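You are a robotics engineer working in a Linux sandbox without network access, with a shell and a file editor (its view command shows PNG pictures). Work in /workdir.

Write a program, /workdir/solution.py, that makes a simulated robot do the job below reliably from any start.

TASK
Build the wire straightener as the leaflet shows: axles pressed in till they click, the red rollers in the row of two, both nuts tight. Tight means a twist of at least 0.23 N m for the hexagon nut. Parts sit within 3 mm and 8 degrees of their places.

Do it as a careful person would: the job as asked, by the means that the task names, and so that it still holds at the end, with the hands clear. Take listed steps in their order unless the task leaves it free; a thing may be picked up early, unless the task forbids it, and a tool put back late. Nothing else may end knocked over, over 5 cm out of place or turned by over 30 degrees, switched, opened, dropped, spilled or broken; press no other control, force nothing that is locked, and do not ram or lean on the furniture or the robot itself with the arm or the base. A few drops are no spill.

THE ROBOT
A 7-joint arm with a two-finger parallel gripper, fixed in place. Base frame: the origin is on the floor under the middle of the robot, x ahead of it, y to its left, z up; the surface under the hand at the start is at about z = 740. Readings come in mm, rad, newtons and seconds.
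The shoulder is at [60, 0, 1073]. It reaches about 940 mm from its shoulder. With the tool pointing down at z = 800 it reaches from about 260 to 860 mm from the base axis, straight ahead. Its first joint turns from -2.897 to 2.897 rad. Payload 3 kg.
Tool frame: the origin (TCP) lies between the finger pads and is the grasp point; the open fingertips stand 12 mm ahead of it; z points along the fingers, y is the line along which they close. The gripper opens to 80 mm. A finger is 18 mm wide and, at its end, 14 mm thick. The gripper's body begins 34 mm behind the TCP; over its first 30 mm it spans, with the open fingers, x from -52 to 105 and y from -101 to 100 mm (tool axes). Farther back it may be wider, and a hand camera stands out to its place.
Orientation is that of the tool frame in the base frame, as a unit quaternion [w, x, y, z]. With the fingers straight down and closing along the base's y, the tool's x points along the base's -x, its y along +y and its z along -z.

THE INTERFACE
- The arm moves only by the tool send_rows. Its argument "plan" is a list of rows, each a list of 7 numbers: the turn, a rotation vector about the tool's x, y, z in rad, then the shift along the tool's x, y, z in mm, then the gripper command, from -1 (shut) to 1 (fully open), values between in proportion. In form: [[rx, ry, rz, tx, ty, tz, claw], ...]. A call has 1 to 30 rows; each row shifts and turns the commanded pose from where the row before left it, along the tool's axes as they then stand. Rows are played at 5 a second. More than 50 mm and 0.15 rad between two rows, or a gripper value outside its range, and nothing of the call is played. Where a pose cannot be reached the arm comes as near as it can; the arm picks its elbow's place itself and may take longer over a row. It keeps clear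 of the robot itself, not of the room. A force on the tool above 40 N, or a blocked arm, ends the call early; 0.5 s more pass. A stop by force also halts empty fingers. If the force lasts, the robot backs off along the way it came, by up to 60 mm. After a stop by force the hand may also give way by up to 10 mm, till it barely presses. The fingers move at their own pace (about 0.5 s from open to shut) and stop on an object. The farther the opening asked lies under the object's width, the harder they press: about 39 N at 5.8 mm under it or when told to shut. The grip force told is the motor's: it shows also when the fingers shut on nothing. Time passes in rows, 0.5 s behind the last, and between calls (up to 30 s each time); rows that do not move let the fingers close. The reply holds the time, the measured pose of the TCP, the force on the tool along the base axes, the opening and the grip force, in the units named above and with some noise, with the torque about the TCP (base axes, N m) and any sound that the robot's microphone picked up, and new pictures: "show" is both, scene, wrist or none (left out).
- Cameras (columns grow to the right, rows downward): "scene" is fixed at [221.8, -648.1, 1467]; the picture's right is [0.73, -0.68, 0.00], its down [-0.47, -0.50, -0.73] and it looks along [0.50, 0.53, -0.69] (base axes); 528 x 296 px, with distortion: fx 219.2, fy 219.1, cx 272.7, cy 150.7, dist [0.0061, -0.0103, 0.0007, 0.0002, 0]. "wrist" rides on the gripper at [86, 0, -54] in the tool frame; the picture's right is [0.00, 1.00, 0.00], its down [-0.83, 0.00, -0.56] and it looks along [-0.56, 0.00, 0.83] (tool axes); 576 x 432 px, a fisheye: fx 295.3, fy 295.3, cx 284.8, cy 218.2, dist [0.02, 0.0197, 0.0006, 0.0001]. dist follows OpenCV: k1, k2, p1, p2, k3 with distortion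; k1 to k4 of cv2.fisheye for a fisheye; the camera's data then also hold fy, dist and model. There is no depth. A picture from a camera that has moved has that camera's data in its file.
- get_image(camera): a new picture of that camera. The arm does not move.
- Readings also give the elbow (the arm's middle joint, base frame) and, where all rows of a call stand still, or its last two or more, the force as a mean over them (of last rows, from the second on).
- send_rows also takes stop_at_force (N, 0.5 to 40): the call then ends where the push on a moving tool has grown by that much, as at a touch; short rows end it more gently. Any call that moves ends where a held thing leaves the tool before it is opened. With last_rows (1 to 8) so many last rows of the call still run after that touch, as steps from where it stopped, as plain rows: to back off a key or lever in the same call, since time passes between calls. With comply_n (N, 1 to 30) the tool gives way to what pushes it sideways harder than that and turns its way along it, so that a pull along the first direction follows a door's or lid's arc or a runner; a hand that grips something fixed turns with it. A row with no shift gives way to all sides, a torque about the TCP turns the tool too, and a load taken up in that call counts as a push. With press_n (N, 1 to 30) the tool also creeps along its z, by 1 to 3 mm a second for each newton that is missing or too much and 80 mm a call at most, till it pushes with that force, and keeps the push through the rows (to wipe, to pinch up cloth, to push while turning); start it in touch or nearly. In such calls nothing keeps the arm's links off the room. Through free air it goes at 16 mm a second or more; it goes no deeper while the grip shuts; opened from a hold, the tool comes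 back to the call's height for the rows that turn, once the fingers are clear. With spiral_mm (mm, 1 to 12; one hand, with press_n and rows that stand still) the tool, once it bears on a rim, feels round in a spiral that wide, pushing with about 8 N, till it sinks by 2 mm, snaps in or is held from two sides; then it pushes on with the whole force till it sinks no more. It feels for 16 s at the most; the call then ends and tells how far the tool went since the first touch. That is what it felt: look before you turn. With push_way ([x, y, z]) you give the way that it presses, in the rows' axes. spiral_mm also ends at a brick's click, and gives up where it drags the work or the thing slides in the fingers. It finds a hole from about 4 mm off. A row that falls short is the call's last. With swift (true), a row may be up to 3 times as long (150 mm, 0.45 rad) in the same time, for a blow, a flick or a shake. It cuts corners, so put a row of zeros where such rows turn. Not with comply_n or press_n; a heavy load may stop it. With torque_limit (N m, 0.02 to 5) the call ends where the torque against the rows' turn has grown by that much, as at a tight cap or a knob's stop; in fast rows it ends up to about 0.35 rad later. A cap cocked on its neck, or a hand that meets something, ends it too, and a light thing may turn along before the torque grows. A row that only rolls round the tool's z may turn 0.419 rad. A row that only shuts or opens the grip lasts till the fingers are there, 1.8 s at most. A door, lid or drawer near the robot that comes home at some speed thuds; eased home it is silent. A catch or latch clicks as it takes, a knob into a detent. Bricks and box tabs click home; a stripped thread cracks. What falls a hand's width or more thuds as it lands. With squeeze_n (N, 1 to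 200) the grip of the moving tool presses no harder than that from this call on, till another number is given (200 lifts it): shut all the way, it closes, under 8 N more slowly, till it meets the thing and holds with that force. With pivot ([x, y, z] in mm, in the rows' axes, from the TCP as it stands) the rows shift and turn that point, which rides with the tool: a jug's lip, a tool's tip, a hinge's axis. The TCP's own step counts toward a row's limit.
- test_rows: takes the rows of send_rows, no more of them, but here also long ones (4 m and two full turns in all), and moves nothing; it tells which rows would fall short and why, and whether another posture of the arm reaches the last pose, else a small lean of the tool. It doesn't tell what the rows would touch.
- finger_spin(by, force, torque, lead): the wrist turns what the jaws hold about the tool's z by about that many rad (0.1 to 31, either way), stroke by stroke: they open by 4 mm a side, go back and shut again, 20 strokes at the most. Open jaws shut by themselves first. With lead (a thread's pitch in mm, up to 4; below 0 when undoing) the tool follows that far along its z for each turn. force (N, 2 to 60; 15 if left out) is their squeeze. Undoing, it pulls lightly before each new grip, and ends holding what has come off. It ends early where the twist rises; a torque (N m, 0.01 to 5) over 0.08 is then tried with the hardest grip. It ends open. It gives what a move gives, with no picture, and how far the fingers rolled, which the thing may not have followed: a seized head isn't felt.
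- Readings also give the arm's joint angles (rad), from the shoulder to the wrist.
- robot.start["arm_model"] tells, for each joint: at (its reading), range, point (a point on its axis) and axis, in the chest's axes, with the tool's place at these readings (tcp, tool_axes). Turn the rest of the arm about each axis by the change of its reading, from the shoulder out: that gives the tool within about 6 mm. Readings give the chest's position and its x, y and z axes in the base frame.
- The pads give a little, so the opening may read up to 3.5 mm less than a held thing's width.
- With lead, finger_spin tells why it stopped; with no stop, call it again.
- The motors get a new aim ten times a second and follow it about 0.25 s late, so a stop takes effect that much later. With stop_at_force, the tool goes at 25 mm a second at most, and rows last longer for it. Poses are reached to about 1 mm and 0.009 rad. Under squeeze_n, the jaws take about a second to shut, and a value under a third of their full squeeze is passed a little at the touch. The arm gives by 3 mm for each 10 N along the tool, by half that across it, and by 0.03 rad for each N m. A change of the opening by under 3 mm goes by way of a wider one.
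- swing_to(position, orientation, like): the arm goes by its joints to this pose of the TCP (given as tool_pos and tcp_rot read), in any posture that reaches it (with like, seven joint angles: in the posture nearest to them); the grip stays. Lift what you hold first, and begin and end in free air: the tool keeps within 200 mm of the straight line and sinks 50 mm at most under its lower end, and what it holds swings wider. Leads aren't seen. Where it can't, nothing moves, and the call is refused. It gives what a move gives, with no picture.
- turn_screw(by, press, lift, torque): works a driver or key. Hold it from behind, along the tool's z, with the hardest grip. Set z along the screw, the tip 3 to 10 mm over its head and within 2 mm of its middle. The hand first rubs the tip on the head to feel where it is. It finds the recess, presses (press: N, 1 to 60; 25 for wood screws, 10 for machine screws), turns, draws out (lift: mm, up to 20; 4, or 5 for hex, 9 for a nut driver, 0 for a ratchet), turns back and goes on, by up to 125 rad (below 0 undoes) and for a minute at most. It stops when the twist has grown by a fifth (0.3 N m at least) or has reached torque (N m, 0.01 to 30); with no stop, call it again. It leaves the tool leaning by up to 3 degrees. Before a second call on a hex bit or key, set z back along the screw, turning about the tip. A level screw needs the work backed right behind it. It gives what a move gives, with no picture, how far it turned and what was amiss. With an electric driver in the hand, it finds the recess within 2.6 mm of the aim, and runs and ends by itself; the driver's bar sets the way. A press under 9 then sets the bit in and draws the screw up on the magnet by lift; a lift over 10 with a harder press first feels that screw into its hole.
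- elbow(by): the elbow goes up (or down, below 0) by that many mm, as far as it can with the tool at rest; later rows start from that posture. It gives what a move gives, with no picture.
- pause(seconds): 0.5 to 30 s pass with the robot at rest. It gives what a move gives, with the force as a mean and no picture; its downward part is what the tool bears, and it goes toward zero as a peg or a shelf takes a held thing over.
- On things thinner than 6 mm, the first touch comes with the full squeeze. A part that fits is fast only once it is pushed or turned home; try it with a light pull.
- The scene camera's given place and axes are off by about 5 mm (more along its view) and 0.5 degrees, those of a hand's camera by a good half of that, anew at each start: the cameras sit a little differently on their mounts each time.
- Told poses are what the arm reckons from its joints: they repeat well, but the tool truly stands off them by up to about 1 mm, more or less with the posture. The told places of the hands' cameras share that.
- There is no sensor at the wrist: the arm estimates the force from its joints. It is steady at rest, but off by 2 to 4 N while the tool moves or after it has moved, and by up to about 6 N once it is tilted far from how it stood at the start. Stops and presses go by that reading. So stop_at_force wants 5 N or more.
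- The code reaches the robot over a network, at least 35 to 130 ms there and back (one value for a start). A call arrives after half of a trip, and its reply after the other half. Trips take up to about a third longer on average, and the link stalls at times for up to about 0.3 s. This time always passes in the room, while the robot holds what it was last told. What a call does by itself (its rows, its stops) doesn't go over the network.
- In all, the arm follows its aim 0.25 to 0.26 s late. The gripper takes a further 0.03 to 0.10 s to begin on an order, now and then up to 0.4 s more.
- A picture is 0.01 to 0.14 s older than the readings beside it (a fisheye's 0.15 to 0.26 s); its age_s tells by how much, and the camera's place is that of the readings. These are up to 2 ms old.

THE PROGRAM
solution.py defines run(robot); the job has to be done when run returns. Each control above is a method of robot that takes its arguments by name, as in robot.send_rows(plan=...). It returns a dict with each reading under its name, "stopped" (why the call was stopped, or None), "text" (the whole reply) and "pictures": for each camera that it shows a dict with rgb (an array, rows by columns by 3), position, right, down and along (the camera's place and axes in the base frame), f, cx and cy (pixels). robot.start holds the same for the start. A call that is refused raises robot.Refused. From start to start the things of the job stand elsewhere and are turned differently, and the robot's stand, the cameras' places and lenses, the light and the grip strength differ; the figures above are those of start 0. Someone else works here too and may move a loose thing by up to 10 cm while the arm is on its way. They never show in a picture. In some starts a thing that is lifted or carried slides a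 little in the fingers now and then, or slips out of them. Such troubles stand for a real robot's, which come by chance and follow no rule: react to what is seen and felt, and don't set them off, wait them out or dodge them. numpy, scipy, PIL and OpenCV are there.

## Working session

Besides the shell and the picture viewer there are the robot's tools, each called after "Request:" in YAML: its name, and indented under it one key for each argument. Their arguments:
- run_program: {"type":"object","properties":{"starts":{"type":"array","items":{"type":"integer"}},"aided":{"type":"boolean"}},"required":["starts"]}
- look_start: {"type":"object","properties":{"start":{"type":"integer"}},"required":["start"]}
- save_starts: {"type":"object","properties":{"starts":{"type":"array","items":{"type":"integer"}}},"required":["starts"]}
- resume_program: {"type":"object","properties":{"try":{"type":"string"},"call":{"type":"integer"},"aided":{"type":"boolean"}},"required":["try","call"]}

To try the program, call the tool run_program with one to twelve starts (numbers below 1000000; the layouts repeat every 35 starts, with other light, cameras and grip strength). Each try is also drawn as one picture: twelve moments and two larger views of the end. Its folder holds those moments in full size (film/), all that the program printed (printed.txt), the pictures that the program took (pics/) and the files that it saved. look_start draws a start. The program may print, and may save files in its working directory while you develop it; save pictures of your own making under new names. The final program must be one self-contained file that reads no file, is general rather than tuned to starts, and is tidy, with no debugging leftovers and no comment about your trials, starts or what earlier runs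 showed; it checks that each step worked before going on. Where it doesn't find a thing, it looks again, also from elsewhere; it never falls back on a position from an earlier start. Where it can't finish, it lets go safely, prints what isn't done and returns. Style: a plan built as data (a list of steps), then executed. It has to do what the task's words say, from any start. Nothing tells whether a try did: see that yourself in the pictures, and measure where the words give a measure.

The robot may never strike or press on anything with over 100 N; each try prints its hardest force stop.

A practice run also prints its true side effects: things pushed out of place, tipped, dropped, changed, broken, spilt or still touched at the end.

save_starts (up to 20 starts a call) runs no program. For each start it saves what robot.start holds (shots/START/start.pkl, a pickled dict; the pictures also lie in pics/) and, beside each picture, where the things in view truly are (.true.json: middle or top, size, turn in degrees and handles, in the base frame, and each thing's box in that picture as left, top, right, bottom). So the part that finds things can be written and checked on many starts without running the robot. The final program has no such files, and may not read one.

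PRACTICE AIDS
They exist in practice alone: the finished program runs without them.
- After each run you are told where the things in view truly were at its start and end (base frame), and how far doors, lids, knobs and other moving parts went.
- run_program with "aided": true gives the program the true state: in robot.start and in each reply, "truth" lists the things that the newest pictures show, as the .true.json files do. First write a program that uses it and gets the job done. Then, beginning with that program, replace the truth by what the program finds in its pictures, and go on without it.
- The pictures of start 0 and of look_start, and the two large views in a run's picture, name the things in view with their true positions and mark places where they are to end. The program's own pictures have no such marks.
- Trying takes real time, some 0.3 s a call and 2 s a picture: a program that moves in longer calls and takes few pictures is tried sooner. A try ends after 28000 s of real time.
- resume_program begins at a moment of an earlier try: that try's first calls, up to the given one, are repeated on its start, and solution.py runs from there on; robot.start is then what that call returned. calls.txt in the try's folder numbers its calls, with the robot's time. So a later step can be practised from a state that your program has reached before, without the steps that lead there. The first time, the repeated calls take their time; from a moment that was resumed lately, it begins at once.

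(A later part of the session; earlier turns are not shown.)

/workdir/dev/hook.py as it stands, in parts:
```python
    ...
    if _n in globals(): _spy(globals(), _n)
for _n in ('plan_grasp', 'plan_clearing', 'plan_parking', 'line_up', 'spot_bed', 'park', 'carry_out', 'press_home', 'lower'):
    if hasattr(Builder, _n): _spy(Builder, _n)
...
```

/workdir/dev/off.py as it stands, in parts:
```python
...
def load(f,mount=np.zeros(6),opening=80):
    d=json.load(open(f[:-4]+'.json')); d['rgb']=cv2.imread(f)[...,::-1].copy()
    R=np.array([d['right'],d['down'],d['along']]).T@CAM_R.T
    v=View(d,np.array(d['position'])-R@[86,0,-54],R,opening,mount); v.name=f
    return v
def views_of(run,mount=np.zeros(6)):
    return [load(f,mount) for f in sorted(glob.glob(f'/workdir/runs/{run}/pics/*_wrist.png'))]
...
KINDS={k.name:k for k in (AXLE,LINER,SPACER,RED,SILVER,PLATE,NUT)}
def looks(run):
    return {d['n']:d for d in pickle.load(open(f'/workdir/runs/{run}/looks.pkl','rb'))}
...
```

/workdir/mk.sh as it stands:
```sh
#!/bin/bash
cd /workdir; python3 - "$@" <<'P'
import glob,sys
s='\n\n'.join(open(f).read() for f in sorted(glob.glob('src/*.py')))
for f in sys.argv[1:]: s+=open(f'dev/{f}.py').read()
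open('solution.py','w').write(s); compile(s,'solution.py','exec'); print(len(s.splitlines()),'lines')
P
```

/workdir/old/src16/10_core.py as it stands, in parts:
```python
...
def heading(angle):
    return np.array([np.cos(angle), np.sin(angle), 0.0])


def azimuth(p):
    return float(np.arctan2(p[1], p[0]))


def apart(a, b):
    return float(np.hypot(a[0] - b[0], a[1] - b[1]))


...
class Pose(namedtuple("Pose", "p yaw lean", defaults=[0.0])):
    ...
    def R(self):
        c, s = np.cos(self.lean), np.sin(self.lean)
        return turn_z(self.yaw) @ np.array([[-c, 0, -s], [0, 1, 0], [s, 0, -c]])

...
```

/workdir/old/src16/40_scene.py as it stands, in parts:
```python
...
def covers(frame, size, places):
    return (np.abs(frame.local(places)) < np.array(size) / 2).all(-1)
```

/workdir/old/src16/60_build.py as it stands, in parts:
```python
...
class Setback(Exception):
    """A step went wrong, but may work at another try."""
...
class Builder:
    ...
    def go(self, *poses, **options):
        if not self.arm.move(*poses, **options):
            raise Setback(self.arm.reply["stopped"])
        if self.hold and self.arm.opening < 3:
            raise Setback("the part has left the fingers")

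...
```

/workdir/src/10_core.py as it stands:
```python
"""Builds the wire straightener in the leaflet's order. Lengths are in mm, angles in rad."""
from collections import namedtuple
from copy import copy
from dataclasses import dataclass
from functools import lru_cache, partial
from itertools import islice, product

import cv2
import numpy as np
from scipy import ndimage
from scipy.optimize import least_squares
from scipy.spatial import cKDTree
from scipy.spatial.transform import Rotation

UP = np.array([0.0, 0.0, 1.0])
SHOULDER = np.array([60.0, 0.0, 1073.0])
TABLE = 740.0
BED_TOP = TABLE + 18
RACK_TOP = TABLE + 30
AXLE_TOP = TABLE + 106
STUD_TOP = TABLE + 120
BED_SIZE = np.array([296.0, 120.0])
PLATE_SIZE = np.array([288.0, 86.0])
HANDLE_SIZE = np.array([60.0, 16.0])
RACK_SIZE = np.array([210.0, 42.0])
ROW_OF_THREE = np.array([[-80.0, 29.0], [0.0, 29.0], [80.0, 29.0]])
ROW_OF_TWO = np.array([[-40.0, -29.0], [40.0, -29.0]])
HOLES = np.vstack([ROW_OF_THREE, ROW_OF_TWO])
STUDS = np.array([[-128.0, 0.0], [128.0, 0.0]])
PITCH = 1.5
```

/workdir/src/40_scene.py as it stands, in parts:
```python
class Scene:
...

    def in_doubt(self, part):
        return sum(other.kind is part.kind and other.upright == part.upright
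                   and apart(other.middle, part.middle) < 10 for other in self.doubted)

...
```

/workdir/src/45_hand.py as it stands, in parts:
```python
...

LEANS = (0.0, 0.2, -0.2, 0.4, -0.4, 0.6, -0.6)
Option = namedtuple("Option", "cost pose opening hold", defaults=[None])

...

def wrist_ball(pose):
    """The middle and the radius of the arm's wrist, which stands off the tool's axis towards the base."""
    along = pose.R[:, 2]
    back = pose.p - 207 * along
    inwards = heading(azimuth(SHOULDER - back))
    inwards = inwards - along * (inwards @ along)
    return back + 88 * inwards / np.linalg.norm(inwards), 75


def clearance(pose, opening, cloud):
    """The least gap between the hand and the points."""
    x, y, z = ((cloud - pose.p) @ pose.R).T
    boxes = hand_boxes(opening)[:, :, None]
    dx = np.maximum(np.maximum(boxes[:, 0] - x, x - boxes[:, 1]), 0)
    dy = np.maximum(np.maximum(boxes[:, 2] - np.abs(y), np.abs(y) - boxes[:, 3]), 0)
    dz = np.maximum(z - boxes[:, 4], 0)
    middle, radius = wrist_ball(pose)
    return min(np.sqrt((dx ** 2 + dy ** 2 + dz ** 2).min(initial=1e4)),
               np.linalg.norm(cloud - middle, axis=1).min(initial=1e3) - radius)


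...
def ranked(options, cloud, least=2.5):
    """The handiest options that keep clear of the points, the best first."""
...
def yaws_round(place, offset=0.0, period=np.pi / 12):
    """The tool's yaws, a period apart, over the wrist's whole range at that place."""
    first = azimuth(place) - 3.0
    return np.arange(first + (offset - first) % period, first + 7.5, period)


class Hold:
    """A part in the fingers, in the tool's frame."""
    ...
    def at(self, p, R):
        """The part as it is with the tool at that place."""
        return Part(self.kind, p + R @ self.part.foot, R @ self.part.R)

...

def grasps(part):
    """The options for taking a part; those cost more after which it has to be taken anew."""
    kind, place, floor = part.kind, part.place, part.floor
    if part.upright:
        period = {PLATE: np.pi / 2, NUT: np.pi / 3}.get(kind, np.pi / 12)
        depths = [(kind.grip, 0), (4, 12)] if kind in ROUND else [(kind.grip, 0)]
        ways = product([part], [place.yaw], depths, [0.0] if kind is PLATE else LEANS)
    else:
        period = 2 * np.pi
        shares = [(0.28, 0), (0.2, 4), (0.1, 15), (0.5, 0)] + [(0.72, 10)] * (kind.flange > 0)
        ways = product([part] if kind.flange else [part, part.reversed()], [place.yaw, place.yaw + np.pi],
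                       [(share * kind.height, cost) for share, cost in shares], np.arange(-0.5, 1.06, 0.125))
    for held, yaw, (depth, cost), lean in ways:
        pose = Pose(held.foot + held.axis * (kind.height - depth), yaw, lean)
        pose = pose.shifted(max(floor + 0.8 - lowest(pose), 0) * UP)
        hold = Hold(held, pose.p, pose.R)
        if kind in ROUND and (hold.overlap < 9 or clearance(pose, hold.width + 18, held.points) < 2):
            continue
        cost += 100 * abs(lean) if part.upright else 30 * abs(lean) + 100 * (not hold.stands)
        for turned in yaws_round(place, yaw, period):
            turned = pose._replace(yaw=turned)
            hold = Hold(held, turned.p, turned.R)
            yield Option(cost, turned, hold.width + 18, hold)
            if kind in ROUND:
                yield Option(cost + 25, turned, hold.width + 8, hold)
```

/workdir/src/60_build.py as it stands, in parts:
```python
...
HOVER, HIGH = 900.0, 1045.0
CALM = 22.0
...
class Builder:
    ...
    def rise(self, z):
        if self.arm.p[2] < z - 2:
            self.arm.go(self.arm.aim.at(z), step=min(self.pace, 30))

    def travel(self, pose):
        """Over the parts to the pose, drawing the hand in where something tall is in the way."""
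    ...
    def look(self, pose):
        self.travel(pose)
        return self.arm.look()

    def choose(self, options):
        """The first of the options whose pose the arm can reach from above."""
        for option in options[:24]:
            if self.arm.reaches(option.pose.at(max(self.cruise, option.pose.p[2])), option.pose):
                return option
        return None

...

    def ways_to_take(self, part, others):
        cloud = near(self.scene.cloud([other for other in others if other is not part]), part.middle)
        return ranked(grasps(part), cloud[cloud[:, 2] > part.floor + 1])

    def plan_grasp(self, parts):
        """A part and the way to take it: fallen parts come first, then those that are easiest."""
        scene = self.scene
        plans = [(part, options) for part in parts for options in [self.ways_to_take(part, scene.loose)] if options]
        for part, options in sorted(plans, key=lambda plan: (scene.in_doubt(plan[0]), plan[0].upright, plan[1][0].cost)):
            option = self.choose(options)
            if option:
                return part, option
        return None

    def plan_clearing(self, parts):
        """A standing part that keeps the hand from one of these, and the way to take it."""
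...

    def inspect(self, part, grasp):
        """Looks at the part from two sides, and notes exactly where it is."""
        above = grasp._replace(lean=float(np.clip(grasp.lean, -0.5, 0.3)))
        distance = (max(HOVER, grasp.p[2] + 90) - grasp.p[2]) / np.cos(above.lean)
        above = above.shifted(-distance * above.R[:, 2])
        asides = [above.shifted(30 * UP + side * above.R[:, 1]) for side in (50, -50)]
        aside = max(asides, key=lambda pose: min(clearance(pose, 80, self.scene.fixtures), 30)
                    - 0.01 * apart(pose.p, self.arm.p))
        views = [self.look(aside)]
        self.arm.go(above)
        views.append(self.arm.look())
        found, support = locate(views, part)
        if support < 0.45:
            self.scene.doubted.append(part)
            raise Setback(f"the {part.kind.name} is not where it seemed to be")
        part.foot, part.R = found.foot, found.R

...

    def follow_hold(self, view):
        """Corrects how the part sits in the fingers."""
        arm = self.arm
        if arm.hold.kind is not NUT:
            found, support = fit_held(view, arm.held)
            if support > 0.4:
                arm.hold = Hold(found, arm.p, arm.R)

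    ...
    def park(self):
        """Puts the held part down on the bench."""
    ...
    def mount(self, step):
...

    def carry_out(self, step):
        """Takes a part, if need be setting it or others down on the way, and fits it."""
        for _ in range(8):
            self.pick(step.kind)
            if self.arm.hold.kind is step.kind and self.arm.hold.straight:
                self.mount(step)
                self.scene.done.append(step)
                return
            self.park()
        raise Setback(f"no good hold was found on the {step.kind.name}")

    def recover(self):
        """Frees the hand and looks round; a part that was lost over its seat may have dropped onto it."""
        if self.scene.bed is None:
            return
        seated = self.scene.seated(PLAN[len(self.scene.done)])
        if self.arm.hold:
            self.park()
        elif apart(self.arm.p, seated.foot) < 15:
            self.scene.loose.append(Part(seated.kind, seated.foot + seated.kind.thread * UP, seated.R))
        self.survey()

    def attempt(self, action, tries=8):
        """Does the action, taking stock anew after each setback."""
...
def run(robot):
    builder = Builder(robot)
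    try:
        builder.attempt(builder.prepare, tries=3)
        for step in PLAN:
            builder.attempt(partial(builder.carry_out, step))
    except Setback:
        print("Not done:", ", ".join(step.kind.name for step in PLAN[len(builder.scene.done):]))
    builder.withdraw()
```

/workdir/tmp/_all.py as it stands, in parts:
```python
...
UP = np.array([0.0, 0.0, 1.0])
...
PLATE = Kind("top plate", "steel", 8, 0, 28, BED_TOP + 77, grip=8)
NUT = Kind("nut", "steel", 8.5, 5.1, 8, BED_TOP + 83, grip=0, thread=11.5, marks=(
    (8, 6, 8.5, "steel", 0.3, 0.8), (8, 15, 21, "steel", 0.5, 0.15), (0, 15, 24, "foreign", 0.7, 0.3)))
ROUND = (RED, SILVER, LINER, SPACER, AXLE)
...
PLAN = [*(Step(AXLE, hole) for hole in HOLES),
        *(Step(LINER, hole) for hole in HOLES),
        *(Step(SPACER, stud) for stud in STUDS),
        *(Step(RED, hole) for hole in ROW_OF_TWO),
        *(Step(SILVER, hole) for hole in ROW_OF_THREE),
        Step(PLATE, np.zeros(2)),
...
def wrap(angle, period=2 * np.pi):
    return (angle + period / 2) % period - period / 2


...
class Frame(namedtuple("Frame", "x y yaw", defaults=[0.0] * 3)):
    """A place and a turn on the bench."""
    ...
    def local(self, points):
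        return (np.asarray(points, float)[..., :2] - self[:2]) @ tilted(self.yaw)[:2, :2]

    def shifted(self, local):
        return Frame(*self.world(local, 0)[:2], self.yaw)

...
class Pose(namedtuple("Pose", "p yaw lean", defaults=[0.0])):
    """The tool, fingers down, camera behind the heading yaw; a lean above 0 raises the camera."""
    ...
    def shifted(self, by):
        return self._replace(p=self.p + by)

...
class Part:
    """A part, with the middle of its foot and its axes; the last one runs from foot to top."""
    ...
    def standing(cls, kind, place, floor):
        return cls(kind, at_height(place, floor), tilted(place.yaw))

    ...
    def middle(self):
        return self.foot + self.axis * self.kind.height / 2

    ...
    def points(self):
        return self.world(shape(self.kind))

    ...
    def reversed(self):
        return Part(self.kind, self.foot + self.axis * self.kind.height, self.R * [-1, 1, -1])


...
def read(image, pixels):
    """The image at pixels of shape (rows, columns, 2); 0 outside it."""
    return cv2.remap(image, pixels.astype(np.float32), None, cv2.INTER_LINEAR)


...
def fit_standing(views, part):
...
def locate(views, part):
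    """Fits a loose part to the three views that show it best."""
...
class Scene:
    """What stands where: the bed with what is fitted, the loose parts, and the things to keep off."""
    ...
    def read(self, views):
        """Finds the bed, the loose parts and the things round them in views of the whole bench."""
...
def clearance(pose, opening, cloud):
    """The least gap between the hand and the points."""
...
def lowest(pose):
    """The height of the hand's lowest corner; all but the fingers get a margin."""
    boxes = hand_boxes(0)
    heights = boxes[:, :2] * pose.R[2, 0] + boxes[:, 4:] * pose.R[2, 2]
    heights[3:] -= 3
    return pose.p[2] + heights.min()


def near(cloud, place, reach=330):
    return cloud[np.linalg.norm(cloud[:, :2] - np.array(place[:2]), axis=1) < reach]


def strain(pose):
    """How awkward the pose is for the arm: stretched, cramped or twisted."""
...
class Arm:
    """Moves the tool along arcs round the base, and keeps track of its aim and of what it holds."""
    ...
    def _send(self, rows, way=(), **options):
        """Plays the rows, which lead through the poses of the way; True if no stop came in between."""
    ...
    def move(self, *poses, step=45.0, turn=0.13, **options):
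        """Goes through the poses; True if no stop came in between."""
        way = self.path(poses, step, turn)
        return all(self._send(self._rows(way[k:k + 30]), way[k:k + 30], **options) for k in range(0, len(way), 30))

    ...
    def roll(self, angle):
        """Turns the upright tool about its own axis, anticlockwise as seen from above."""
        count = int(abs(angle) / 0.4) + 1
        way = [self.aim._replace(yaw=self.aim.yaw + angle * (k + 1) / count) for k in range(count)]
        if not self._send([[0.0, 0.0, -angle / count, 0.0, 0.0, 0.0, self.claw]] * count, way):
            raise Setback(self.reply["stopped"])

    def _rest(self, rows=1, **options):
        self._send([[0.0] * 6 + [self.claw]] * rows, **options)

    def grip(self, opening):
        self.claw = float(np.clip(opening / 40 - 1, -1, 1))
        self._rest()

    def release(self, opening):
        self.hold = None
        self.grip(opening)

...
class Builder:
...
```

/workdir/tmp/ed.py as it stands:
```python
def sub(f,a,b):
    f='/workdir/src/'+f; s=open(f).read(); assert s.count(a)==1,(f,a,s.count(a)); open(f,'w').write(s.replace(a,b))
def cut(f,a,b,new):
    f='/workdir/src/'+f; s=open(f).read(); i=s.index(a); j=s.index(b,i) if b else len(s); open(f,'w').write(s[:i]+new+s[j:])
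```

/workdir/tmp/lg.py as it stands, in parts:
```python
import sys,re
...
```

View /workdir/runs/018_start9/film.png

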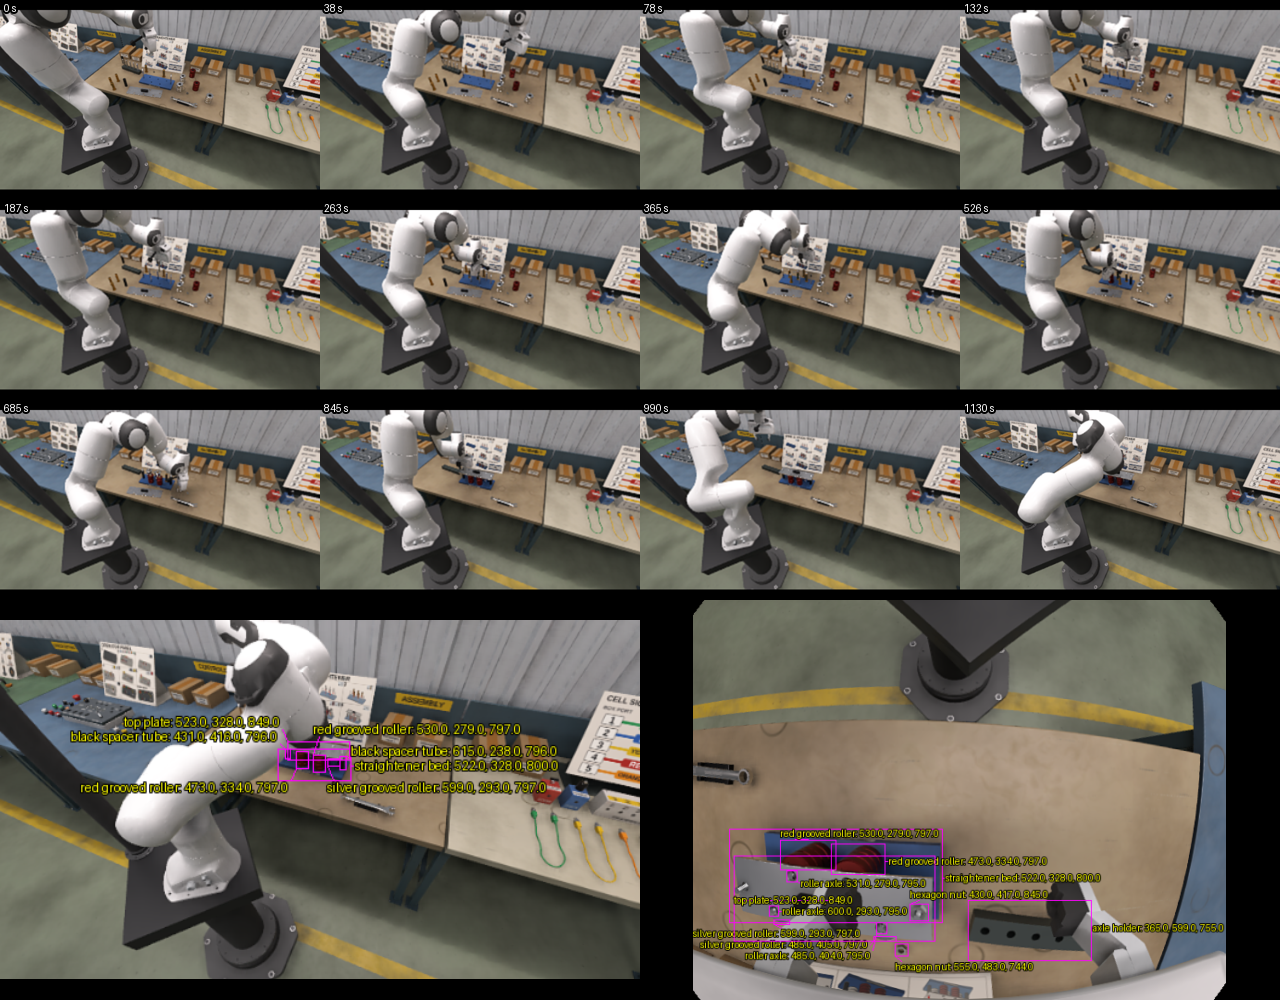

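```bash
cd /workdir; grep -n "fit_standing.*top plate\|^read" runs/018_start9/log.txt | sed 's/\[ \[V.*\]\] ->//' | cut -c1-200 | head -5; cat >> dev/off.py <<'E'
def part_of(t): return Part(KINDS[t[0]],t[1].copy(),t[2].copy())
class FakeArm:
    hold=None; p=np.array([400,200,1000.])
    def reaches(s,*a): return True
def state(run,n):
    """a builder with the scene as it was at look n"""
    L=looks(run); d=L[n]; sc=Scene(); sc.bed=Frame(*d['bed']); sc.done=PLAN[:d['done']]
    sc.loose=[part_of(t) for t in d['parts']]; sc.doubted=[part_of(t) for t in d['doubted']]
    sc.fixtures=[L[k]['fixtures'] for k in L if k<=n and L[k]['fixtures'] is not None][-1]
    B=Builder.__new__(Builder); B.scene=sc; B.arm=FakeArm(); return B
E
cat > tmp/t19.py <<'E'
exec(open('/workdir/dev/off.py').read())
B=state('018_start9',498); sc=B.scene; sc.done=PLAN[:19]
nut=sc.loose[0]; print(nut.place, sc.bed.local(nut.foot))
cloud=near(sc.cloud([]),nut.middle); cloud=cloud[cloud[:,2]>741]
loc=sc.bed.local(sc.fixtures); m=(np.abs(loc[:,0]-sc.bed.local(nut.foot)[0])<12)&(loc[:,1]>0)
for z in (745,760,780,800,850,900): 
    k=m&(sc.fixtures[:,2]>z); print(z, loc[k,1].min() if k.any() else None)
for dy in np.arange(-np.pi,np.pi,np.pi/12):
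    row=[]
    for lean in (-0.6,-0.4,-0.2,0,0.2,0.4,0.6,0.8):
        pose=Pose(nut.foot+8*UP,sc.bed.yaw+np.pi/2+dy,lean); pose=pose.shifted(max(740.8-lowest(pose),0)*UP)
        row.append(f'{clearance(pose,35,cloud):5.1f}/{strain(pose):3.0f}')
    print(f'{dy:5.2f}',*row)
E
python3 tmp/t19.py
```

```text
48:read  None [top plate@(383.5,252.4,145.2) red roller@(848.5,269.4,0.0) red roller@(780.5,109.4,0.0) silver roller@(650.5,153.4,0.0) silver roller@(786.5,-50.6,0.0) silver roller@(726.5,235.4,0.0) b
563:fit_standing [[V433 V431] top plate@(383.5,252.4,145.2)] -> [top plate@(382.9,254.7,145.2) 0.96]  
596:read  None [top plate@(319.6,300.0,145.2) nut@(692.6,91.0,0.0) nut@(554.6,481.0,0.0)](521.6,326.0,315.8) cpu3.4
602:fit_standing [[V464 V462] top plate@(319.6,300.0,145.2)] -> [top plate@(318.6,301.9,145.1) 0.92]  
735:read  None [nut@(554.4,481.3,0.0)](521.4,326.3,315.8) cpu2.9
Frame(x=np.float64(554.5738017836541), y=np.float64(481.02955425704585), yaw=0.0) [-83.33 133.83]
745 187.37342829199713
760 195.3700730995594
780 203.36671790712182
800 219.3600075222465
850 243.34994194493345
900 275.3365211751829
-3.14   0.0/ 34   0.0/  8   0.0/  5   0.0/  5   0.4/  5  -6.8/  5 -36.7/  5 -42.1/  5
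-2.88   0.0/ 34   0.0/  9   0.0/  8   0.0/  8   0.6/  8  -5.8/  9 -33.3/  9 -45.4/  9
-2.62   0.0/ 31   0.0/ 11   0.0/ 11   0.0/ 12   0.0/ 12 -11.0/ 13 -28.5/ 13 -47.8/ 14
-2.36   0.0/ 23   0.0/ 14   0.0/ 15   0.0/ 15   0.0/inf -10.1/inf -30.9/inf -41.3/inf
-2.09   0.0/inf   0.0/inf   0.0/inf   0.0/inf   0.0/inf  -3.6/inf -24.5/inf -46.8/inf
-1.83   0.0/inf   0.0/inf   0.0/inf   0.0/inf   0.0/inf   0.0/inf -12.6/inf -37.4/inf
-1.57   0.0/inf   0.0/inf   0.0/inf   0.0/inf   0.0/inf   0.0/inf   0.0/inf  -8.4/inf
-1.31   0.0/inf   0.0/inf   0.0/inf   0.0/inf   0.0/inf   0.0/inf   0.0/inf   0.0/inf
-1.05  -5.4/inf  -2.1/inf   0.0/inf   0.0/inf   0.0/inf   0.0/inf   0.0/inf   0.0/inf
-0.79 -17.3/inf -10.8/inf   0.0/inf   0.0/inf   0.0/inf   0.0/inf   0.0/inf   0.0/inf
-0.52 -19.4/inf -14.8/inf   0.0/inf   0.0/inf   0.0/inf   0.0/inf   0.0/inf   0.0/inf
-0.26 -23.9/inf -13.0/inf   0.0/inf   0.0/inf   0.0/inf   0.0/inf   0.0/inf   0.0/inf
 0.00 -25.7/inf  -6.8/inf   0.0/inf   0.0/inf   0.0/inf   0.0/inf   0.0/inf  -1.7/inf
 0.26 -22.0/inf  -5.8/inf   0.0/inf   0.0/inf   0.0/inf   0.0/inf   0.0/inf   0.0/inf
 0.52 -18.1/inf -11.0/inf   0.0/inf   0.0/inf   0.0/inf   0.0/inf   0.0/inf   0.0/inf
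 0.79 -20.5/inf -10.1/inf   0.0/inf   0.0/inf   0.0/inf   0.0/inf   0.0/inf   0.0/inf
 1.05 -13.0/inf  -3.6/inf   0.0/inf   0.0/inf   0.0/inf   0.0/inf   0.0/inf   0.0/inf
 1.31  -1.2/inf   0.0/inf   0.0/inf   0.0/inf   0.0/inf   0.0/inf   0.0/inf   0.0/inf
 1.57   0.0/inf   0.0/inf   0.0/inf   0.0/inf   0.0/inf   0.0/inf   0.0/inf   0.0/inf
 1.83   0.0/inf   0.0/inf   0.0/inf   0.0/inf   0.0/inf   0.0/inf   0.0/inf   0.0/inf
 2.09   0.0/inf   0.0/inf   0.0/inf   0.0/inf   0.0/inf  -2.1/inf -15.3/inf -17.0/inf
 2.36   0.0/inf   0.0/inf   0.0/inf   0.0/inf   0.0/inf -10.8/inf -27.0/inf -43.8/inf
 2.62   0.0/inf   0.0/inf   0.0/inf   0.0/inf   0.0/inf -14.8/inf -28.1/inf -49.8/inf
 2.88   0.0/inf   0.0/inf   0.0/inf   0.0/inf   0.5/inf -13.0/inf -35.1/inf -44.9/inf
```

```bash
cd /workdir; python3 - <<'E'
exec(open('tmp/ed.py').read())
f='45_hand.py'
sub(f,"LEANS = (0.0, 0.2, -0.2, 0.4, -0.4, 0.6, -0.6)\n","LEANS = np.linspace(-0.6, 0.6, 13)\nWRIST_RADIUS = 60.0\n")
cut(f,'def wrist_ball','def clearance','''def wrist(pose):
    """Points along the axis of the arm's wrist, which stands off the tool's axis towards the base."""
    along = pose.R[:, 2]
    back = pose.p - 207 * along
    inwards = heading(azimuth(SHOULDER - back))
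    inwards = inwards - along * (inwards @ along)
    inwards /= np.linalg.norm(inwards)
    return back + 88 * inwards + np.outer([-60, 0, 60], np.cross(along, inwards))


''')
sub(f,'''    middle, radius = wrist_ball(pose)
    return min(np.sqrt((dx ** 2 + dy ** 2 + dz ** 2).min(initial=1e4)),
               np.linalg.norm(cloud - middle, axis=1).min(initial=1e3) - radius)
''','''    return min(np.sqrt((dx ** 2 + dy ** 2 + dz ** 2).min(initial=1e4)),
               cdist(cloud, wrist(pose)).min(initial=1e3) - WRIST_RADIUS)
''')
sub(f,'''    middle, radius = wrist_ball(pose)
    if not (255 < reach < 810 and -2.5 < twist < 4.0 and middle[2] - radius > TABLE + 15):''','''    if not (255 < reach < 810 and -2.5 < twist < 4.0 and wrist(pose)[:, 2].min() > TABLE + WRIST_RADIUS + 20):''')
cut(f,'def grasps',None,'''def grasps(part):
    """The options for taking a part; those cost more after which it has to be taken anew.

    A nut or a fallen part may be taken a little askew, as it turns to the closing fingers.
    """
    kind, place, floor = part.kind, part.place, part.floor
    askew = (0, 0.25, -0.25) if kind is NUT or not part.upright else [0]
    if part.upright:
        period = {PLATE: np.pi / 2, NUT: np.pi / 3}.get(kind, np.pi / 12)
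        depths = [(kind.grip, 0), (4, 12)] if kind in ROUND else [(kind.grip, 0)]
        ways = product([part], [place.yaw], depths, [0.0] if kind is PLATE else LEANS)
    else:
        period = 2 * np.pi
        shares = [(0.28, 0), (0.2, 4), (0.1, 15), (0.5, 0)] + [(0.72, 10)] * (kind.flange > 0)
        ways = product([part] if kind.flange else [part, part.reversed()], [place.yaw, place.yaw + np.pi],
                       [(share * kind.height, cost) for share, cost in shares], np.arange(-0.5, 1.06, 0.125))
    for held, yaw, (depth, cost), lean in ways:
        pose = Pose(held.foot + held.axis * (kind.height - depth), yaw, lean)
        pose = pose.shifted(max(floor + 0.8 - lowest(pose), 0) * UP)
        hold = Hold(held, pose.p, pose.R)
        if kind in ROUND and (hold.overlap < 9 or clearance(pose, hold.width + 18, held.points) < 2):
            continue
        cost += 100 * abs(lean) + 20 * (not hold.straight) if part.upright else 30 * abs(lean) + 100 * (not hold.stands)
        for square in yaws_round(place, yaw, period):
            hold = Hold(held, pose.p, pose._replace(yaw=square).R) if kind is PLATE else hold
            for turn in askew:
                yield Option(cost + 80 * abs(turn), pose._replace(yaw=square + turn), hold.width + 18, hold)
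            if kind in ROUND:
                yield Option(cost + 25, pose._replace(yaw=square), hold.width + 8, hold)


def touches(part, way):
    """The options for setting the shut fingertips on top of a fallen part, to roll it that way."""
    for share, behind, lean in product((0.5, 0.3, 0.7), (5, 0), LEANS[::2]):
        top = part.foot + part.axis * share * part.kind.height + part.kind.radius * UP - behind * way
        for yaw in yaws_round(top, azimuth(way), np.pi / 6):
            pose = Pose(top, yaw, lean)
            tip = pose.R @ [-9 * np.sign(round(lean, 3)), 0, 12]
            yield Option(60 * abs(lean) + 20 * abs(share - 0.5) - behind, pose.shifted(-tip), 0)
''')
sub('10_core.py',"from scipy.spatial import cKDTree\n","from scipy.spatial import cKDTree\nfrom scipy.spatial.distance import cdist\n")
f='40_scene.py'
sub(f,'''    def in_doubt(self, part):''','''    def around(self, part, loose, steps=None):
        """The points near a part that stand up from its floor, without its own."""
        cloud = near(self.cloud([other for other in loose if other is not part], steps), part.middle)
        return cloud[cloud[:, 2] > part.floor + 1]

    def shut_in(self, part):
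        """Whether the build will have put the part out of the hand's reach when its turn comes."""
        turn = max(k for k, step in enumerate(PLAN) if step.kind is part.kind)
        return not ranked(grasps(part), self.around(part, [], PLAN[:turn]), least=7)

    def in_doubt(self, part):''')
f='60_build.py'
cut(f,'    def ways_to_take','    def plan_grasp','''    def ways_to_take(self, part, others, least=2.5):
        return ranked(grasps(part), self.scene.around(part, others), least)

''')
cut(f,'    def inspect','    def follow_hold','''    def plan_rolling(self, parts):
        """A fallen part, the way in which it is soonest rolled into reach, and the fingertips' pose on it."""
        scene = self.scene
        ways = [(part, heading(part.place.yaw + side * np.pi / 2)) for part in parts for side in (1, -1)
                if not part.upright]
        for distance in range(15, 160, 15):
            for part, way in list(ways):
                moved, cloud = Part(part.kind, part.foot + distance * way, part.R), scene.around(part, scene.loose)
                if moved.place.covers([part.kind.height - 8, 2 * part.kind.radius], cloud).any():
                    ways = [other for other in ways if other[1] is not way]
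                elif ranked(grasps(moved), cloud, least=6):
                    option = self.choose(ranked(touches(part, way), cloud, least=1.5))
                    if option:
                        return part, way, option.pose
        raise Setback(f"no {parts[0].kind.name} is within reach")

    def inspect(self, part, grasp):
        """Looks at the part from two sides, and notes exactly where it is."""
        above = grasp._replace(lean=float(np.clip(grasp.lean, -0.5, 0.3)))
        distance = (max(HOVER, grasp.p[2] + 90) - grasp.p[2]) / np.cos(above.lean)
        above = above.shifted(-distance * above.R[:, 2])
        asides = [above.shifted(30 * UP + side * above.R[:, 1]) for side in (50, -50)]
        aside = max(asides, key=lambda pose: min(clearance(pose, 80, self.scene.fixtures), 30)
                    - 0.01 * apart(pose.p, self.arm.p))
        views = [self.look(aside)]
        self.arm.go(above)
        views.append(self.arm.look())
        found, support = locate(views, part)
        if support < 0.45:
            self.scene.doubted.append(part)
            raise Setback(f"the {part.kind.name} is not where it seemed to be")
        part.foot, part.R = found.foot, found.R

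    def approach(self, pose, part, opening):
        """Brings the fingers down to just over the part."""
        arm = self.arm
        arm.grip(opening)
        above = pose.shifted(max(part.points[:, 2].max() + 14 - lowest(pose), 0) * UP)
        if abs(pose.yaw - arm.yaw) + abs(pose.lean - arm.aim.lean) > 0.3 or apart(pose.p, arm.p) > 15:
            self.travel(pose.at(self.cruise))
        arm.go(pose.at(max(arm.p[2], above.p[2])), above, step=CALM)

    def roll_clear(self, parts):
        """Rolls a fallen part by one stroke of the fingertips towards where the hand can take it."""
        arm = self.arm
        part, way, pose = self.plan_rolling(parts)
        self.approach(pose, part, 0)
        arm.move(pose.shifted(-4 * UP), step=3, stop_at_force=6)
        arm.go(arm.aim.shifted(-1.5 * UP))
        arm.move(arm.aim.shifted(22 * way), step=2, stop_at_force=15)
        arm.go(arm.aim.shifted(6 * UP), step=2)
        self.rise(self.cruise)
        arm.grip(80)
        part.foot = part.foot + 10 * way
        self.inspect(part, pose)

    def pick(self, part, option):
        """Closes the fingers on the part; False if a close look shows that the hand has no room."""
        arm = self.arm
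        self.inspect(part, option.pose)
        plan = self.plan_grasp([part])
        if not plan:
            return False
        _, grasp, opening, hold = plan[1]
        self.approach(grasp, part, opening)
        arm.move(grasp, step=10, stop_at_force=9)
        if arm.p[2] > grasp.p[2] + 2.5:
            raise Setback(f"the hand met something on its way to the {part.kind.name}")
        arm.grip(0)
        if abs(arm.opening - hold.width + 0.3) > 2.2:
            arm.grip(opening)
            self.scene.doubted.append(part)
            raise Setback(f"the fingers did not close on the {part.kind.name}")
        hold.part.foot += (grasp.p - arm.p) @ grasp.R * [1, 0, 1]
        arm.hold = hold
        self.scene.loose.remove(part)
        return True

''')
cut(f,'    def carry_out','    def recover','''    def make_room(self):
        """Moves those parts aside that the build would shut in."""
        for _ in range(6):
            parts = [part for part in self.scene.loose if self.scene.shut_in(part)]
            plan = self.plan_grasp(parts) or self.plan_clearing(parts)
            if not plan:
                return
            if self.pick(*plan):
                self.park()

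    def carry_out(self, step):
        """Takes a part, if need be freeing it or setting it or others down on the way, and fits it."""
        for _ in range(20):
            parts = [part for part in self.scene.loose if part.kind is step.kind]
            if not parts:
                raise Setback(f"no {step.kind.name} is to be seen")
            plan = self.plan_grasp(parts) or self.plan_clearing(parts)
            if not plan:
                self.roll_clear(parts)
            elif self.pick(*plan):
                if self.arm.hold.kind is step.kind and self.arm.hold.straight:
                    self.mount(step)
                    self.scene.done.append(step)
                    return
                self.park()
        raise Setback(f"no good hold was found on the {step.kind.name}")

''')
sub(f,"        for step in PLAN:\n            builder.attempt","        builder.attempt(builder.make_room)\n        for step in PLAN:\n            builder.attempt")
E
sed -i "s/'plan_parking', 'line_up'/'plan_parking', 'plan_rolling', 'line_up'/" dev/hook.py
cat > tmp/t20.py <<'E'
exec(open('/workdir/dev/off.py').read())
for run in ('018_start8','018_start9'):
    L=looks(run); n=[k for k in L if L[k]['parts']][0]; B=state(run,n); sc=B.scene
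    t=time.time(); print(run,[(p.kind.name,np.round(p.middle)) for p in sc.loose if sc.shut_in(p)],time.time()-t)
B=state('018_start9',498); sc=B.scene; sc.done=PLAN[:19]
print([(round(q.cost),round(q.pose.yaw,2),round(q.pose.lean,2),clearance(q.pose,q.opening,sc.around(sc.loose[0],[]))) for q in B.ways_to_take(sc.loose[0],[])])
M=pickle.load(open('tmp/mounts.pkl','rb'))
for s in M:
    sc=Scene(); sc.bed=Frame(*M[s][:3]); sc.read(views_of(f'012_start{s}',M[s][3:])[-15:])
    print(s,[(p.kind.name,np.round(sc.bed.local(p.middle))) for p in sc.loose if sc.shut_in(p)])
E
python3 tmp/t20.py; grep -o " g[0-9][0-9]\.[0-9]" runs/018_start8/log.txt | sort | uniq -c | sort -rn | head -2
```

```text
018_start8 [] 4.266739845275879
018_start9 [('nut', array([555., 481., 744.]))] 4.609753131866455
[]
1 [('nut', array([ 42., 104.]))]
2 []
3 []
4 []
5 []
6 []
     30  g31.1
     28  g31.0
```

```bash
cd /workdir; ls runs/017_start0 runs/013_start0 runs/014_start0; cat dev/n1.py; cut -c1-220 runs/017_start0/printed.txt | head -90
```

```text
runs/013_start0:
calls.txt
film
film.png
pics
printed.txt
solution.py

runs/014_start0:
calls.txt
film
film.png
pics
printed.txt
solution.py

runs/017_start0:
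calls.txt
film
film.png
pics
printed.txt
solution.py

def run(robot):
    arm = Arm(robot)
    c = arm.p.copy(); c[2] = 854.0
    print(arm.p, arm.yaw, robot.start['joint angles'])
    def mz(n=10):
        rs = [arm._rest() for _ in range(n)]
        arm._read(rs[-1])
        return np.mean([r['moment'][2] for r in rs]), np.std([r['moment'][2] for r in rs]), rs[-1]['wrist_force'], rs[-1]['finger_force']
    def nut():
        v = arm.look()
        f, s = fit_part([v], NUT, Frame(c[0], c[1], 0), 841)
        print('nut', np.round(f[:2], 1), round(np.degrees(wrap(f.yaw, np.pi / 3)), 1), round(s, 2))
        return f
    arm.grip(32)
    for stroke in range(3):
        arm.move(Pose(c + 25 * UP, 0.5))
        f = nut()
        yaw = 0.5 + wrap(f.yaw - 0.5, np.pi / 3)
        arm.move(Pose(c + 25 * UP, yaw), Pose(c - stroke * 0.5 * UP, yaw), step=10)
        print('open', mz())
        arm.grip(0)
        print('shut', arm.opening, arm.p, mz())
        for k in range(1, 10):
            arm.move(arm.aim._replace(yaw=yaw - 0.05 * k))
            m = mz(8)
            print(k, round(yaw - arm.yaw, 3), arm.opening, round(m[0], 2), round(m[1], 2), m[2:])
        arm.look()
        arm.grip(32)
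    arm.move(Pose(c + 25 * UP, 0.5))
    nut()
[ 518.  -137.8  856.9] -0.48882867211329817 [0.218, 0.215, -0.483, 2.482, 0.264, 0.464, 0.0]
nut [ 516.9 -138.3] -28.2 0.72
open (np.float64(0.08499999999999999), np.float64(0.011180339887498947), [0.2, -1.0, 0.6], 0.1)
shut 16.4 [ 517.6 -138.5  854.3] (np.float64(0.201), np.float64(0.0094339811320566), [1.7, -1.7, 0.8], 38.9)
1 0.041 16.6 0.32 0.06 ([0.0, 0.6, 2.4], 39.2)
2 0.089 16.6 0.29 0.05 ([1.3, -0.5, 1.4], 39.7)
3 0.138 16.8 0.45 0.03 ([0.5, -0.4, 0.9], 39.0)
4 0.191 17.0 0.39 0.03 ([2.3, 0.0, 0.7], 38.6)
5 0.238 17.4 0.38 0.05 ([0.8, -0.9, 0.5], 39.2)
6 0.29 17.8 0.28 0.04 ([0.8, -0.1, 2.1], 39.5)
7 0.341 18.0 0.3 0.04 ([1.6, 0.2, 2.3], 38.9)
8 0.393 18.2 0.2 0.04 ([0.4, -0.4, 0.9], 38.5)
9 0.441 18.4 0.22 0.04 ([0.0, 0.6, 1.9], 38.9)
nut [ 517.2 -137.9] 27.1 0.74
open (np.float64(-0.047), np.float64(0.014866068747318505), [0.8, 0.0, 1.3], 0.0)
shut 16.4 [ 517.9 -138.   853.7] (np.float64(0.036), np.float64(0.012000000000000002), [1.8, -2.1, 1.4], 38.8)
1 0.038 16.6 0.33 0.04 ([1.2, -0.6, 1.6], 38.7)
2 0.085 17.0 0.39 0.03 ([3.3, -1.4, 1.5], 39.1)
3 0.136 17.2 0.31 0.03 ([0.7, -0.1, 1.8], 39.6)
4 0.188 17.6 0.23 0.02 ([0.0, 0.9, 2.1], 39.1)
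5 0.241 17.9 0.33 0.06 ([1.5, -0.1, 1.4], 38.8)
6 0.291 18.1 0.3 0.02 ([1.0, -0.4, 1.9], 39.3)
7 0.341 18.2 0.22 0.06 ([-1.7, 0.2, 1.6], 39.4)
8 0.389 18.5 0.29 0.01 ([0.9, -0.3, 1.5], 39.3)
9 0.439 18.6 0.32 0.02 ([-0.1, 0.2, 0.7], 38.8)
nut [ 517.1 -137.7] 26.9 0.72
open (np.float64(-0.078), np.float64(0.02315167380558045), [0.6, -0.3, 1.4], 0.0)
shut 16.4 [ 518.  -137.8  853. ] (np.float64(-0.048), np.float64(0.010770329614269008), [1.5, -2.2, 1.6], 38.7)
1 0.034 16.6 0.28 0.06 ([1.1, 0.2, 0.2], 38.9)
2 0.086 17.0 0.3 0.04 ([1.8, -0.7, 1.7], 38.9)
3 0.135 17.2 0.16 0.03 ([2.4, 0.5, 0.7], 38.8)
4 0.181 17.5 0.15 0.02 ([1.4, -0.6, 2.2], 38.5)
5 0.237 17.8 0.1 0.04 ([0.0, -0.4, 0.8], 38.7)
6 0.286 18.1 0.21 0.05 ([1.6, -0.1, 1.5], 38.9)
7 0.34 18.2 0.27 0.02 ([0.3, -0.9, 1.9], 39.1)
8 0.39 18.5 0.23 0.04 ([1.0, -0.2, 2.6], 39.2)
9 0.436 18.6 0.12 0.01 ([0.7, -0.1, 1.6], 38.7)
nut [ 516.7 -137.8] 26.9 0.78
```

```bash
cd /workdir; python3 tmp/lg.py 018_start8 530 565 | cut -c1-150; tail -32 runs/018_start8/calls.txt | cut -c1-90 | head -12
```

```text
#530 t824.8 roll n14  p[578.5, 195.9, 858.1] F[1.3, -0.9, -0.3] Mz0.14 o28.3 g0.0
#531 t825.9 grip n1  p[578.4, 196.3, 858.2] F[0.6, 1.1, 0.3] Mz0.1 o16.3 g30.7
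#532 t826.7 screw_down n1  p[578.4, 196.3, 858.2] F[0.4, -0.3, 2.9] Mz0.1 o16.3 g31.1
#533 t829.7 roll n12  p[579.0, 195.8, 857.0] F[2.0, -1.2, 1.0] Mz0.1 o16.3 g30.7
#534 t831.5 roll n2  p[578.7, 195.8, 856.9] F[-0.1, -0.5, -1.5] Mz0.0 o16.3 g30.8
#535 t833.3 grip n1  p[578.9, 195.8, 857.1] F[-0.7, 0.3, 1.6] Mz0.04 o28.3 g0.1
#536 t836.7 roll n14  p[578.1, 196.2, 857.8] F[0.0, 1.1, 1.6] Mz0.05 o28.3 g0.1
#537 t837.7 grip n1  p[578.1, 196.2, 857.9] F[-1.6, 0.5, 2.4] Mz0.06 o16.3 g30.8
#538 t838.5 screw_down n1  p[578.1, 196.2, 857.9] F[-1.6, -0.6, 6.6] Mz0.03 o16.3 g31.3
#539 t841.5 roll n12  p[579.0, 195.8, 856.7] F[0.5, 0.9, 4.8] Mz0.16 o16.1 g30.9
#540 t842.6 roll n2  p[578.6, 195.8, 856.6] F[1.4, 1.6, 0.3] Mz0.12 o16.1 g31.4
#541 t843.9 grip n1  p[578.6, 195.7, 856.6] F[0.5, -0.2, 1.3] Mz0.05 o28.3 g0.1
#542 t847.3 roll n14  p[578.8, 195.6, 855.8] F[3.2, -0.1, 1.3] Mz0.15 o28.3 g0.1
#543 t848.3 grip n1  p[578.4, 196.4, 855.9] F[-0.7, 2.5, 1.8] Mz0.16 o16.3 g30.9
#544 t849.1 screw_down n1  p[578.4, 196.4, 855.9] F[-0.8, 0.6, 5.1] Mz0.14 o16.3 g30.8
#545 t852.1 roll n12  p[578.8, 196.1, 854.7] F[2.1, 1.1, 2.4] Mz0.21 o16.3 g31.1
#546 t853.2 roll n2  p[578.7, 196.0, 854.5] F[0.0, -1.2, 0.4] Mz0.12 o16.3 g31.7
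#547 t854.2 grip n1  p[578.6, 196.0, 854.5] F[-0.5, -1.0, -0.2] Mz0.12 o28.3 g0.0
#548 t857.6 roll n14  p[578.4, 196.4, 854.3] F[0.7, -1.2, -0.3] Mz-0.03 o28.3 g0.0
#549 t858.6 grip n1  p[578.5, 196.3, 854.3] F[0.2, 0.0, -1.1] Mz0.03 o16.3 g30.9
#550 t859.5 screw_down n1  p[578.5, 196.3, 854.3] F[-0.8, -0.7, 1.5] Mz0.02 o16.3 g30.8
#551 t862.6 roll n12  p[579.0, 195.5, 853.5] F[0.6, -1.0, -0.5] Mz0.06 o17.9 g31.2
#552 t863.6 roll n2  p[578.7, 195.7, 853.5] F[1.7, 0.6, -0.2] Mz-0.02 o18.2 g30.9
#553 t864.6 grip n1  p[578.7, 195.7, 853.4] F[-0.3, 0.0, -0.8] Mz0.13 o28.1 g0.1
#554 t868.0 roll n14  p[578.8, 195.8, 853.4] F[2.1, -1.1, 0.2] Mz0.08 o28.1 g0.1
#555 t869.0 grip n1  p[578.5, 196.3, 853.4] F[-0.2, 2.4, 0.2] Mz0.03 o18.2 g31.2
#556 t869.9 screw_down n1  p[578.5, 196.3, 853.4] F[0.5, 1.1, -0.4] Mz0.06 o17.9 g30.9
#557 t872.9 roll n12  p[579.0, 195.8, 853.4] F[1.6, -1.2, 1.3] Mz0.15 o17.7 g31.2
#558 t873.9 roll n2  p[578.5, 195.5, 853.1] F[-0.1, 0.0, -0.9] Mz0.12 o18.4 g31.1
#559 t874.9 grip n1  p[578.6, 195.5, 853.1] F[-0.8, -1.6, -1.6] Mz0.14 o28.3 g0.1
carry_out [ [nut [128.0, 0.0]]] -> None  cpu1.0
530 824.8 s send_rows
531 825.9 s send_rows
532 826.7 s send_rows
533 829.7 s send_rows
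534 831.5 s send_rows
535 833.3 s send_rows
536 836.7 s send_rows
537 837.7 s send_rows
538 838.5 s send_rows
539 841.5 s send_rows
540 842.6 s send_rows
541 843.9 s send_rows
```

```bash
cd /workdir; python3 - <<'E'
import pickle
L=pickle.load(open('runs/018_start8/looks.pkl','rb'))
m=L[-1]['mount'].tolist()
open('dev/n2.py','w').write(f'''

def run(robot):
    arm = Arm(robot); arm.mount = np.array({m})
    q7 = robot.start['joint angles']
    c = np.array([578.6, 195.8, 853.3]); print(arm.p, arm.yaw, q7)
    arm.claw = 28 / 40 - 1
    y0 = arm.yaw + 2 * np.pi / 3
    arm.roll(y0 - arm.yaw)
    def nut(tag):
        arm.release(44)
        arm.go(Pose(c + 25 * UP, y0), step=10)
        v = arm.look()
        f, s = fit_standing([v], Part.standing(NUT, Frame(c[0], c[1], 0), 841))
        a = wrap(f.place.yaw - y0, np.pi / 3)
        print(tag, 'nut', np.round(f.foot[:2], 1), round(np.degrees(a), 1), round(s, 2))
        arm.go(Pose(c + 25 * UP, y0 + a), Pose(c, y0 + a), step=10)
        return y0 + a
    def shut(sq):
        arm.claw = -1.0; arm._rest(8, squeeze_n=sq)
    def stroke(sq, turn, by=np.pi / 3):
        shut(sq); o = arm.opening
        n = int(by / turn) + 1; os = []
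        for half in range(2):
            way = [arm.aim._replace(yaw=arm.aim.yaw - by / 2 * (k + 1) / n) for k in range(n)]
            m = max(n // 2, 1)
            way = [arm.aim._replace(yaw=arm.aim.yaw - by / 2 * (k + 1) / m) for k in range(m)]
            arm._send([[0.0, 0.0, by / 2 / m, 0.0, 0.0, 0.0, -1.0]] * m, way)
            os.append((arm.opening, arm.reply['moment'][2], arm.reply['finger_force']))
        print('  stroke', sq, turn, o, os)
        return os[0][0] > o + 0.8
    nut('start')
    for _ in range(8):
        forced = stroke(8, 0.1)
        nut('free')
        if forced: break
    for sq in (8, 14, 20, 26, 200, 200):
        stroke(sq, 0.03); nut(sq)
    for _ in range(3):
        stroke(200, 0.3, 1.6); yaw = nut('fast')
    shut(200)
    res = {{0: [], 0.04: [], 0.08: [], 0.14: []}}
    for rep in range(12):
        for a in res:
            arm.go(arm.aim._replace(yaw=yaw - a)); arm._rest(3)
            res[a].append(arm.reply['moment'][2])
    for a in res: print(a, round(np.mean(res[a]), 3), round(np.std(res[a]), 3))
    nut('end')
''')
E
./mk.sh n2
```

```text
1533 lines
```

Request:
resume_program:
  try: "018_start8"
  call: 547

```text
start 8: the program ran to its end; ended at 1142 s after 183 calls; force stops 1, the hardest at 40 N; side effects: st bridge is still touched; picture: runs/019_start8/film.png
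truly, at the start (base frame, mm): straightener bed middle [499.0, 296.0, 800.0], turned -51.0 degrees; bronze liner middle [372.0, 688.0, 778.0], turned 62.0 degrees; silver grooved roller middle [656.0, 61.0, 776.0], turned -81.0 degrees; bronze liner middle [623.0, 329.0, 778.0], turned 47.0 degrees; silver grooved roller middle [824.0, 123.0, 776.0], turned -154.0 degrees; bronze liner middle [184.0, 509.0, 778.0], turned 62.0 degrees; silver grooved roller middle [797.0, -13.0, 776.0], turned 138.0 degrees; bronze liner middle [181.0, 429.0, 778.0], turned 125.0 degrees; red grooved roller middle [683.0, 157.0, 776.0], turned -101.0 degrees; bronze liner middle [259.0, 335.0, 778.0], turned 164.0 degrees; red grooved roller middle [863.0, 32.0, 776.0], turned -133.0 degrees; black spacer tube middle [234.0, 258.0, 778.0], turned 127.0 degrees; black spacer tube middle [428.0, 570.0, 778.0], turned 2.0 degrees; top plate middle [413.0, 185.0, 754.0], turned -47.0 degrees; roller axle middle [287.0, 604.0, 794.0], turned -45.0 degrees; roller axle middle [317.0, 574.0, 794.0], turned -45.0 degrees
truly, at the end (base frame, mm): straightener bed middle [499.0, 296.0, 800.0], turned -51.0 degrees; silver grooved roller middle [572.0, 251.0, 797.0], turned -103.0 degrees; red grooved roller middle [451.0, 309.0, 797.0], turned -162.0 degrees; red grooved roller middle [501.0, 247.0, 797.0], turned -179.0 degrees; black spacer tube middle [579.0, 196.0, 796.0], turned 21.0 degrees; black spacer tube middle [419.0, 396.0, 796.0], turned -28.0 degrees; top plate middle [499.0, 296.0, 849.0], turned -51.0 degrees; roller axle middle [572.0, 252.0, 795.0], turned -74.0 degrees; roller axle middle [501.0, 246.0, 795.0], turned -90.0 degrees; hexagon nut middle [579.0,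 196.0, 845.0], turned 85.0 degrees; spanner rest middle [601.0, -69.0, 747.0], turned -52.0 degrees; bench spanner middle [601.0, -69.0, 757.0], turned -52.0 degrees; straightener leaflet middle [714.0, 474.0, 873.0], turned -50.0 degrees; stores carton middle [970.0, 290.0, 782.0], turned -50.0 degrees; axle holder middle [346.0, 544.0, 755.0], turned -45.0 degrees
[578.8 195.9 854.6] -1.8361808754785678 [0.979, 0.443, -0.604, 2.19, 0.431, 0.623, 1.901]
start nut [579.4 196.7] -1.1 0.74
  stroke 8 0.1 16.8 [(16.8, 0.17, 6.9), (17.7, 0.13, 9.9)]
free nut [578.7 196.5] 5.5 0.69
  stroke 8 0.1 16.8 [(19.1, 0.14, 9.3), (17.5, 0.11, 8.0)]
free nut [579.4 196.6] 3.7 0.78
  stroke 8 0.03 17.0 [(19.1, -0.01, 9.9), (17.2, 0.13, 7.8)]
8 nut [579.  196.4] 2.6 0.78
  stroke 14 0.03 16.8 [(19.1, 0.27, 16.4), (17.2, -0.04, 14.2)]
14 nut [578.8 196.7] -0.1 0.61
  stroke 20 0.03 16.6 [(18.6, 0.19, 19.2), (17.5, -0.1, 17.9)]
20 nut [579.1 196.5] -7.8 0.65
  stroke 26 0.03 16.6 [(18.6, 0.06, 30.0), (16.8, -0.12, 24.1)]
26 nut [579.2 196.6] -10.5 0.67
  stroke 200 0.03 16.3 [(18.6, 0.12, 30.9), (17.0, -0.04, 31.2)]
200 nut [579.2 196.7] -15.8 0.7
  stroke 200 0.03 16.6 [(18.6, 0.22, 30.6), (16.6, 0.27, 31.4)]
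200 nut [578.8 196.7] -17.6 0.65
  stroke 200 0.3 16.6 [(17.7, -0.12, 31.3), (18.6, 0.06, 30.5)]
fast nut [579.  196.3] -15.6 0.74
  stroke 200 0.3 16.3 [(17.9, -0.03, 30.6), (18.6, 0.1, 31.0)]
fast nut [579.2 196.3] -16.5 0.63
  stroke 200 0.3 16.6 [(17.9, -0.09, 31.5), (18.6, 0.11, 31.0)]
fast nut [579.1 196.7] -16.4 0.76
0 -0.06 0.121
0.04 0.114 0.131
0.08 0.255 0.112
0.14 0.292 0.074
end nut [579.  196.6] -21.6 0.7
```

```bash
cd /workdir; grep -v "send_rows$\|test_rows" runs/019_start8/calls.txt | head; sed -n 548,560p runs/019_start8/calls.txt; ls runs/019_start8/pics | head -20; grep -c . runs/019_start8/calls.txt
```

```text
548 856.0 s send_rows
549 857.0 s send_rows
550 858.2 s send_rows
551 859.1 s send_rows
552 860.7 s send_rows
553 864.9 s send_rows
554 866.5 s send_rows
555 868.1 s send_rows
556 869.0 s send_rows
557 871.5 s send_rows
558 872.3 s send_rows
559 874.6 s send_rows
560 878.7 s send_rows
607_wrist.json
607_wrist.png
614_wrist.json
614_wrist.png
621_wrist.json
621_wrist.png
629_wrist.json
629_wrist.png
636_wrist.json
636_wrist.png
644_wrist.json
644_wrist.png
651_wrist.json
651_wrist.png
658_wrist.json
658_wrist.png
666_wrist.json
666_wrist.png
673_wrist.json
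673_wrist.png
730
```

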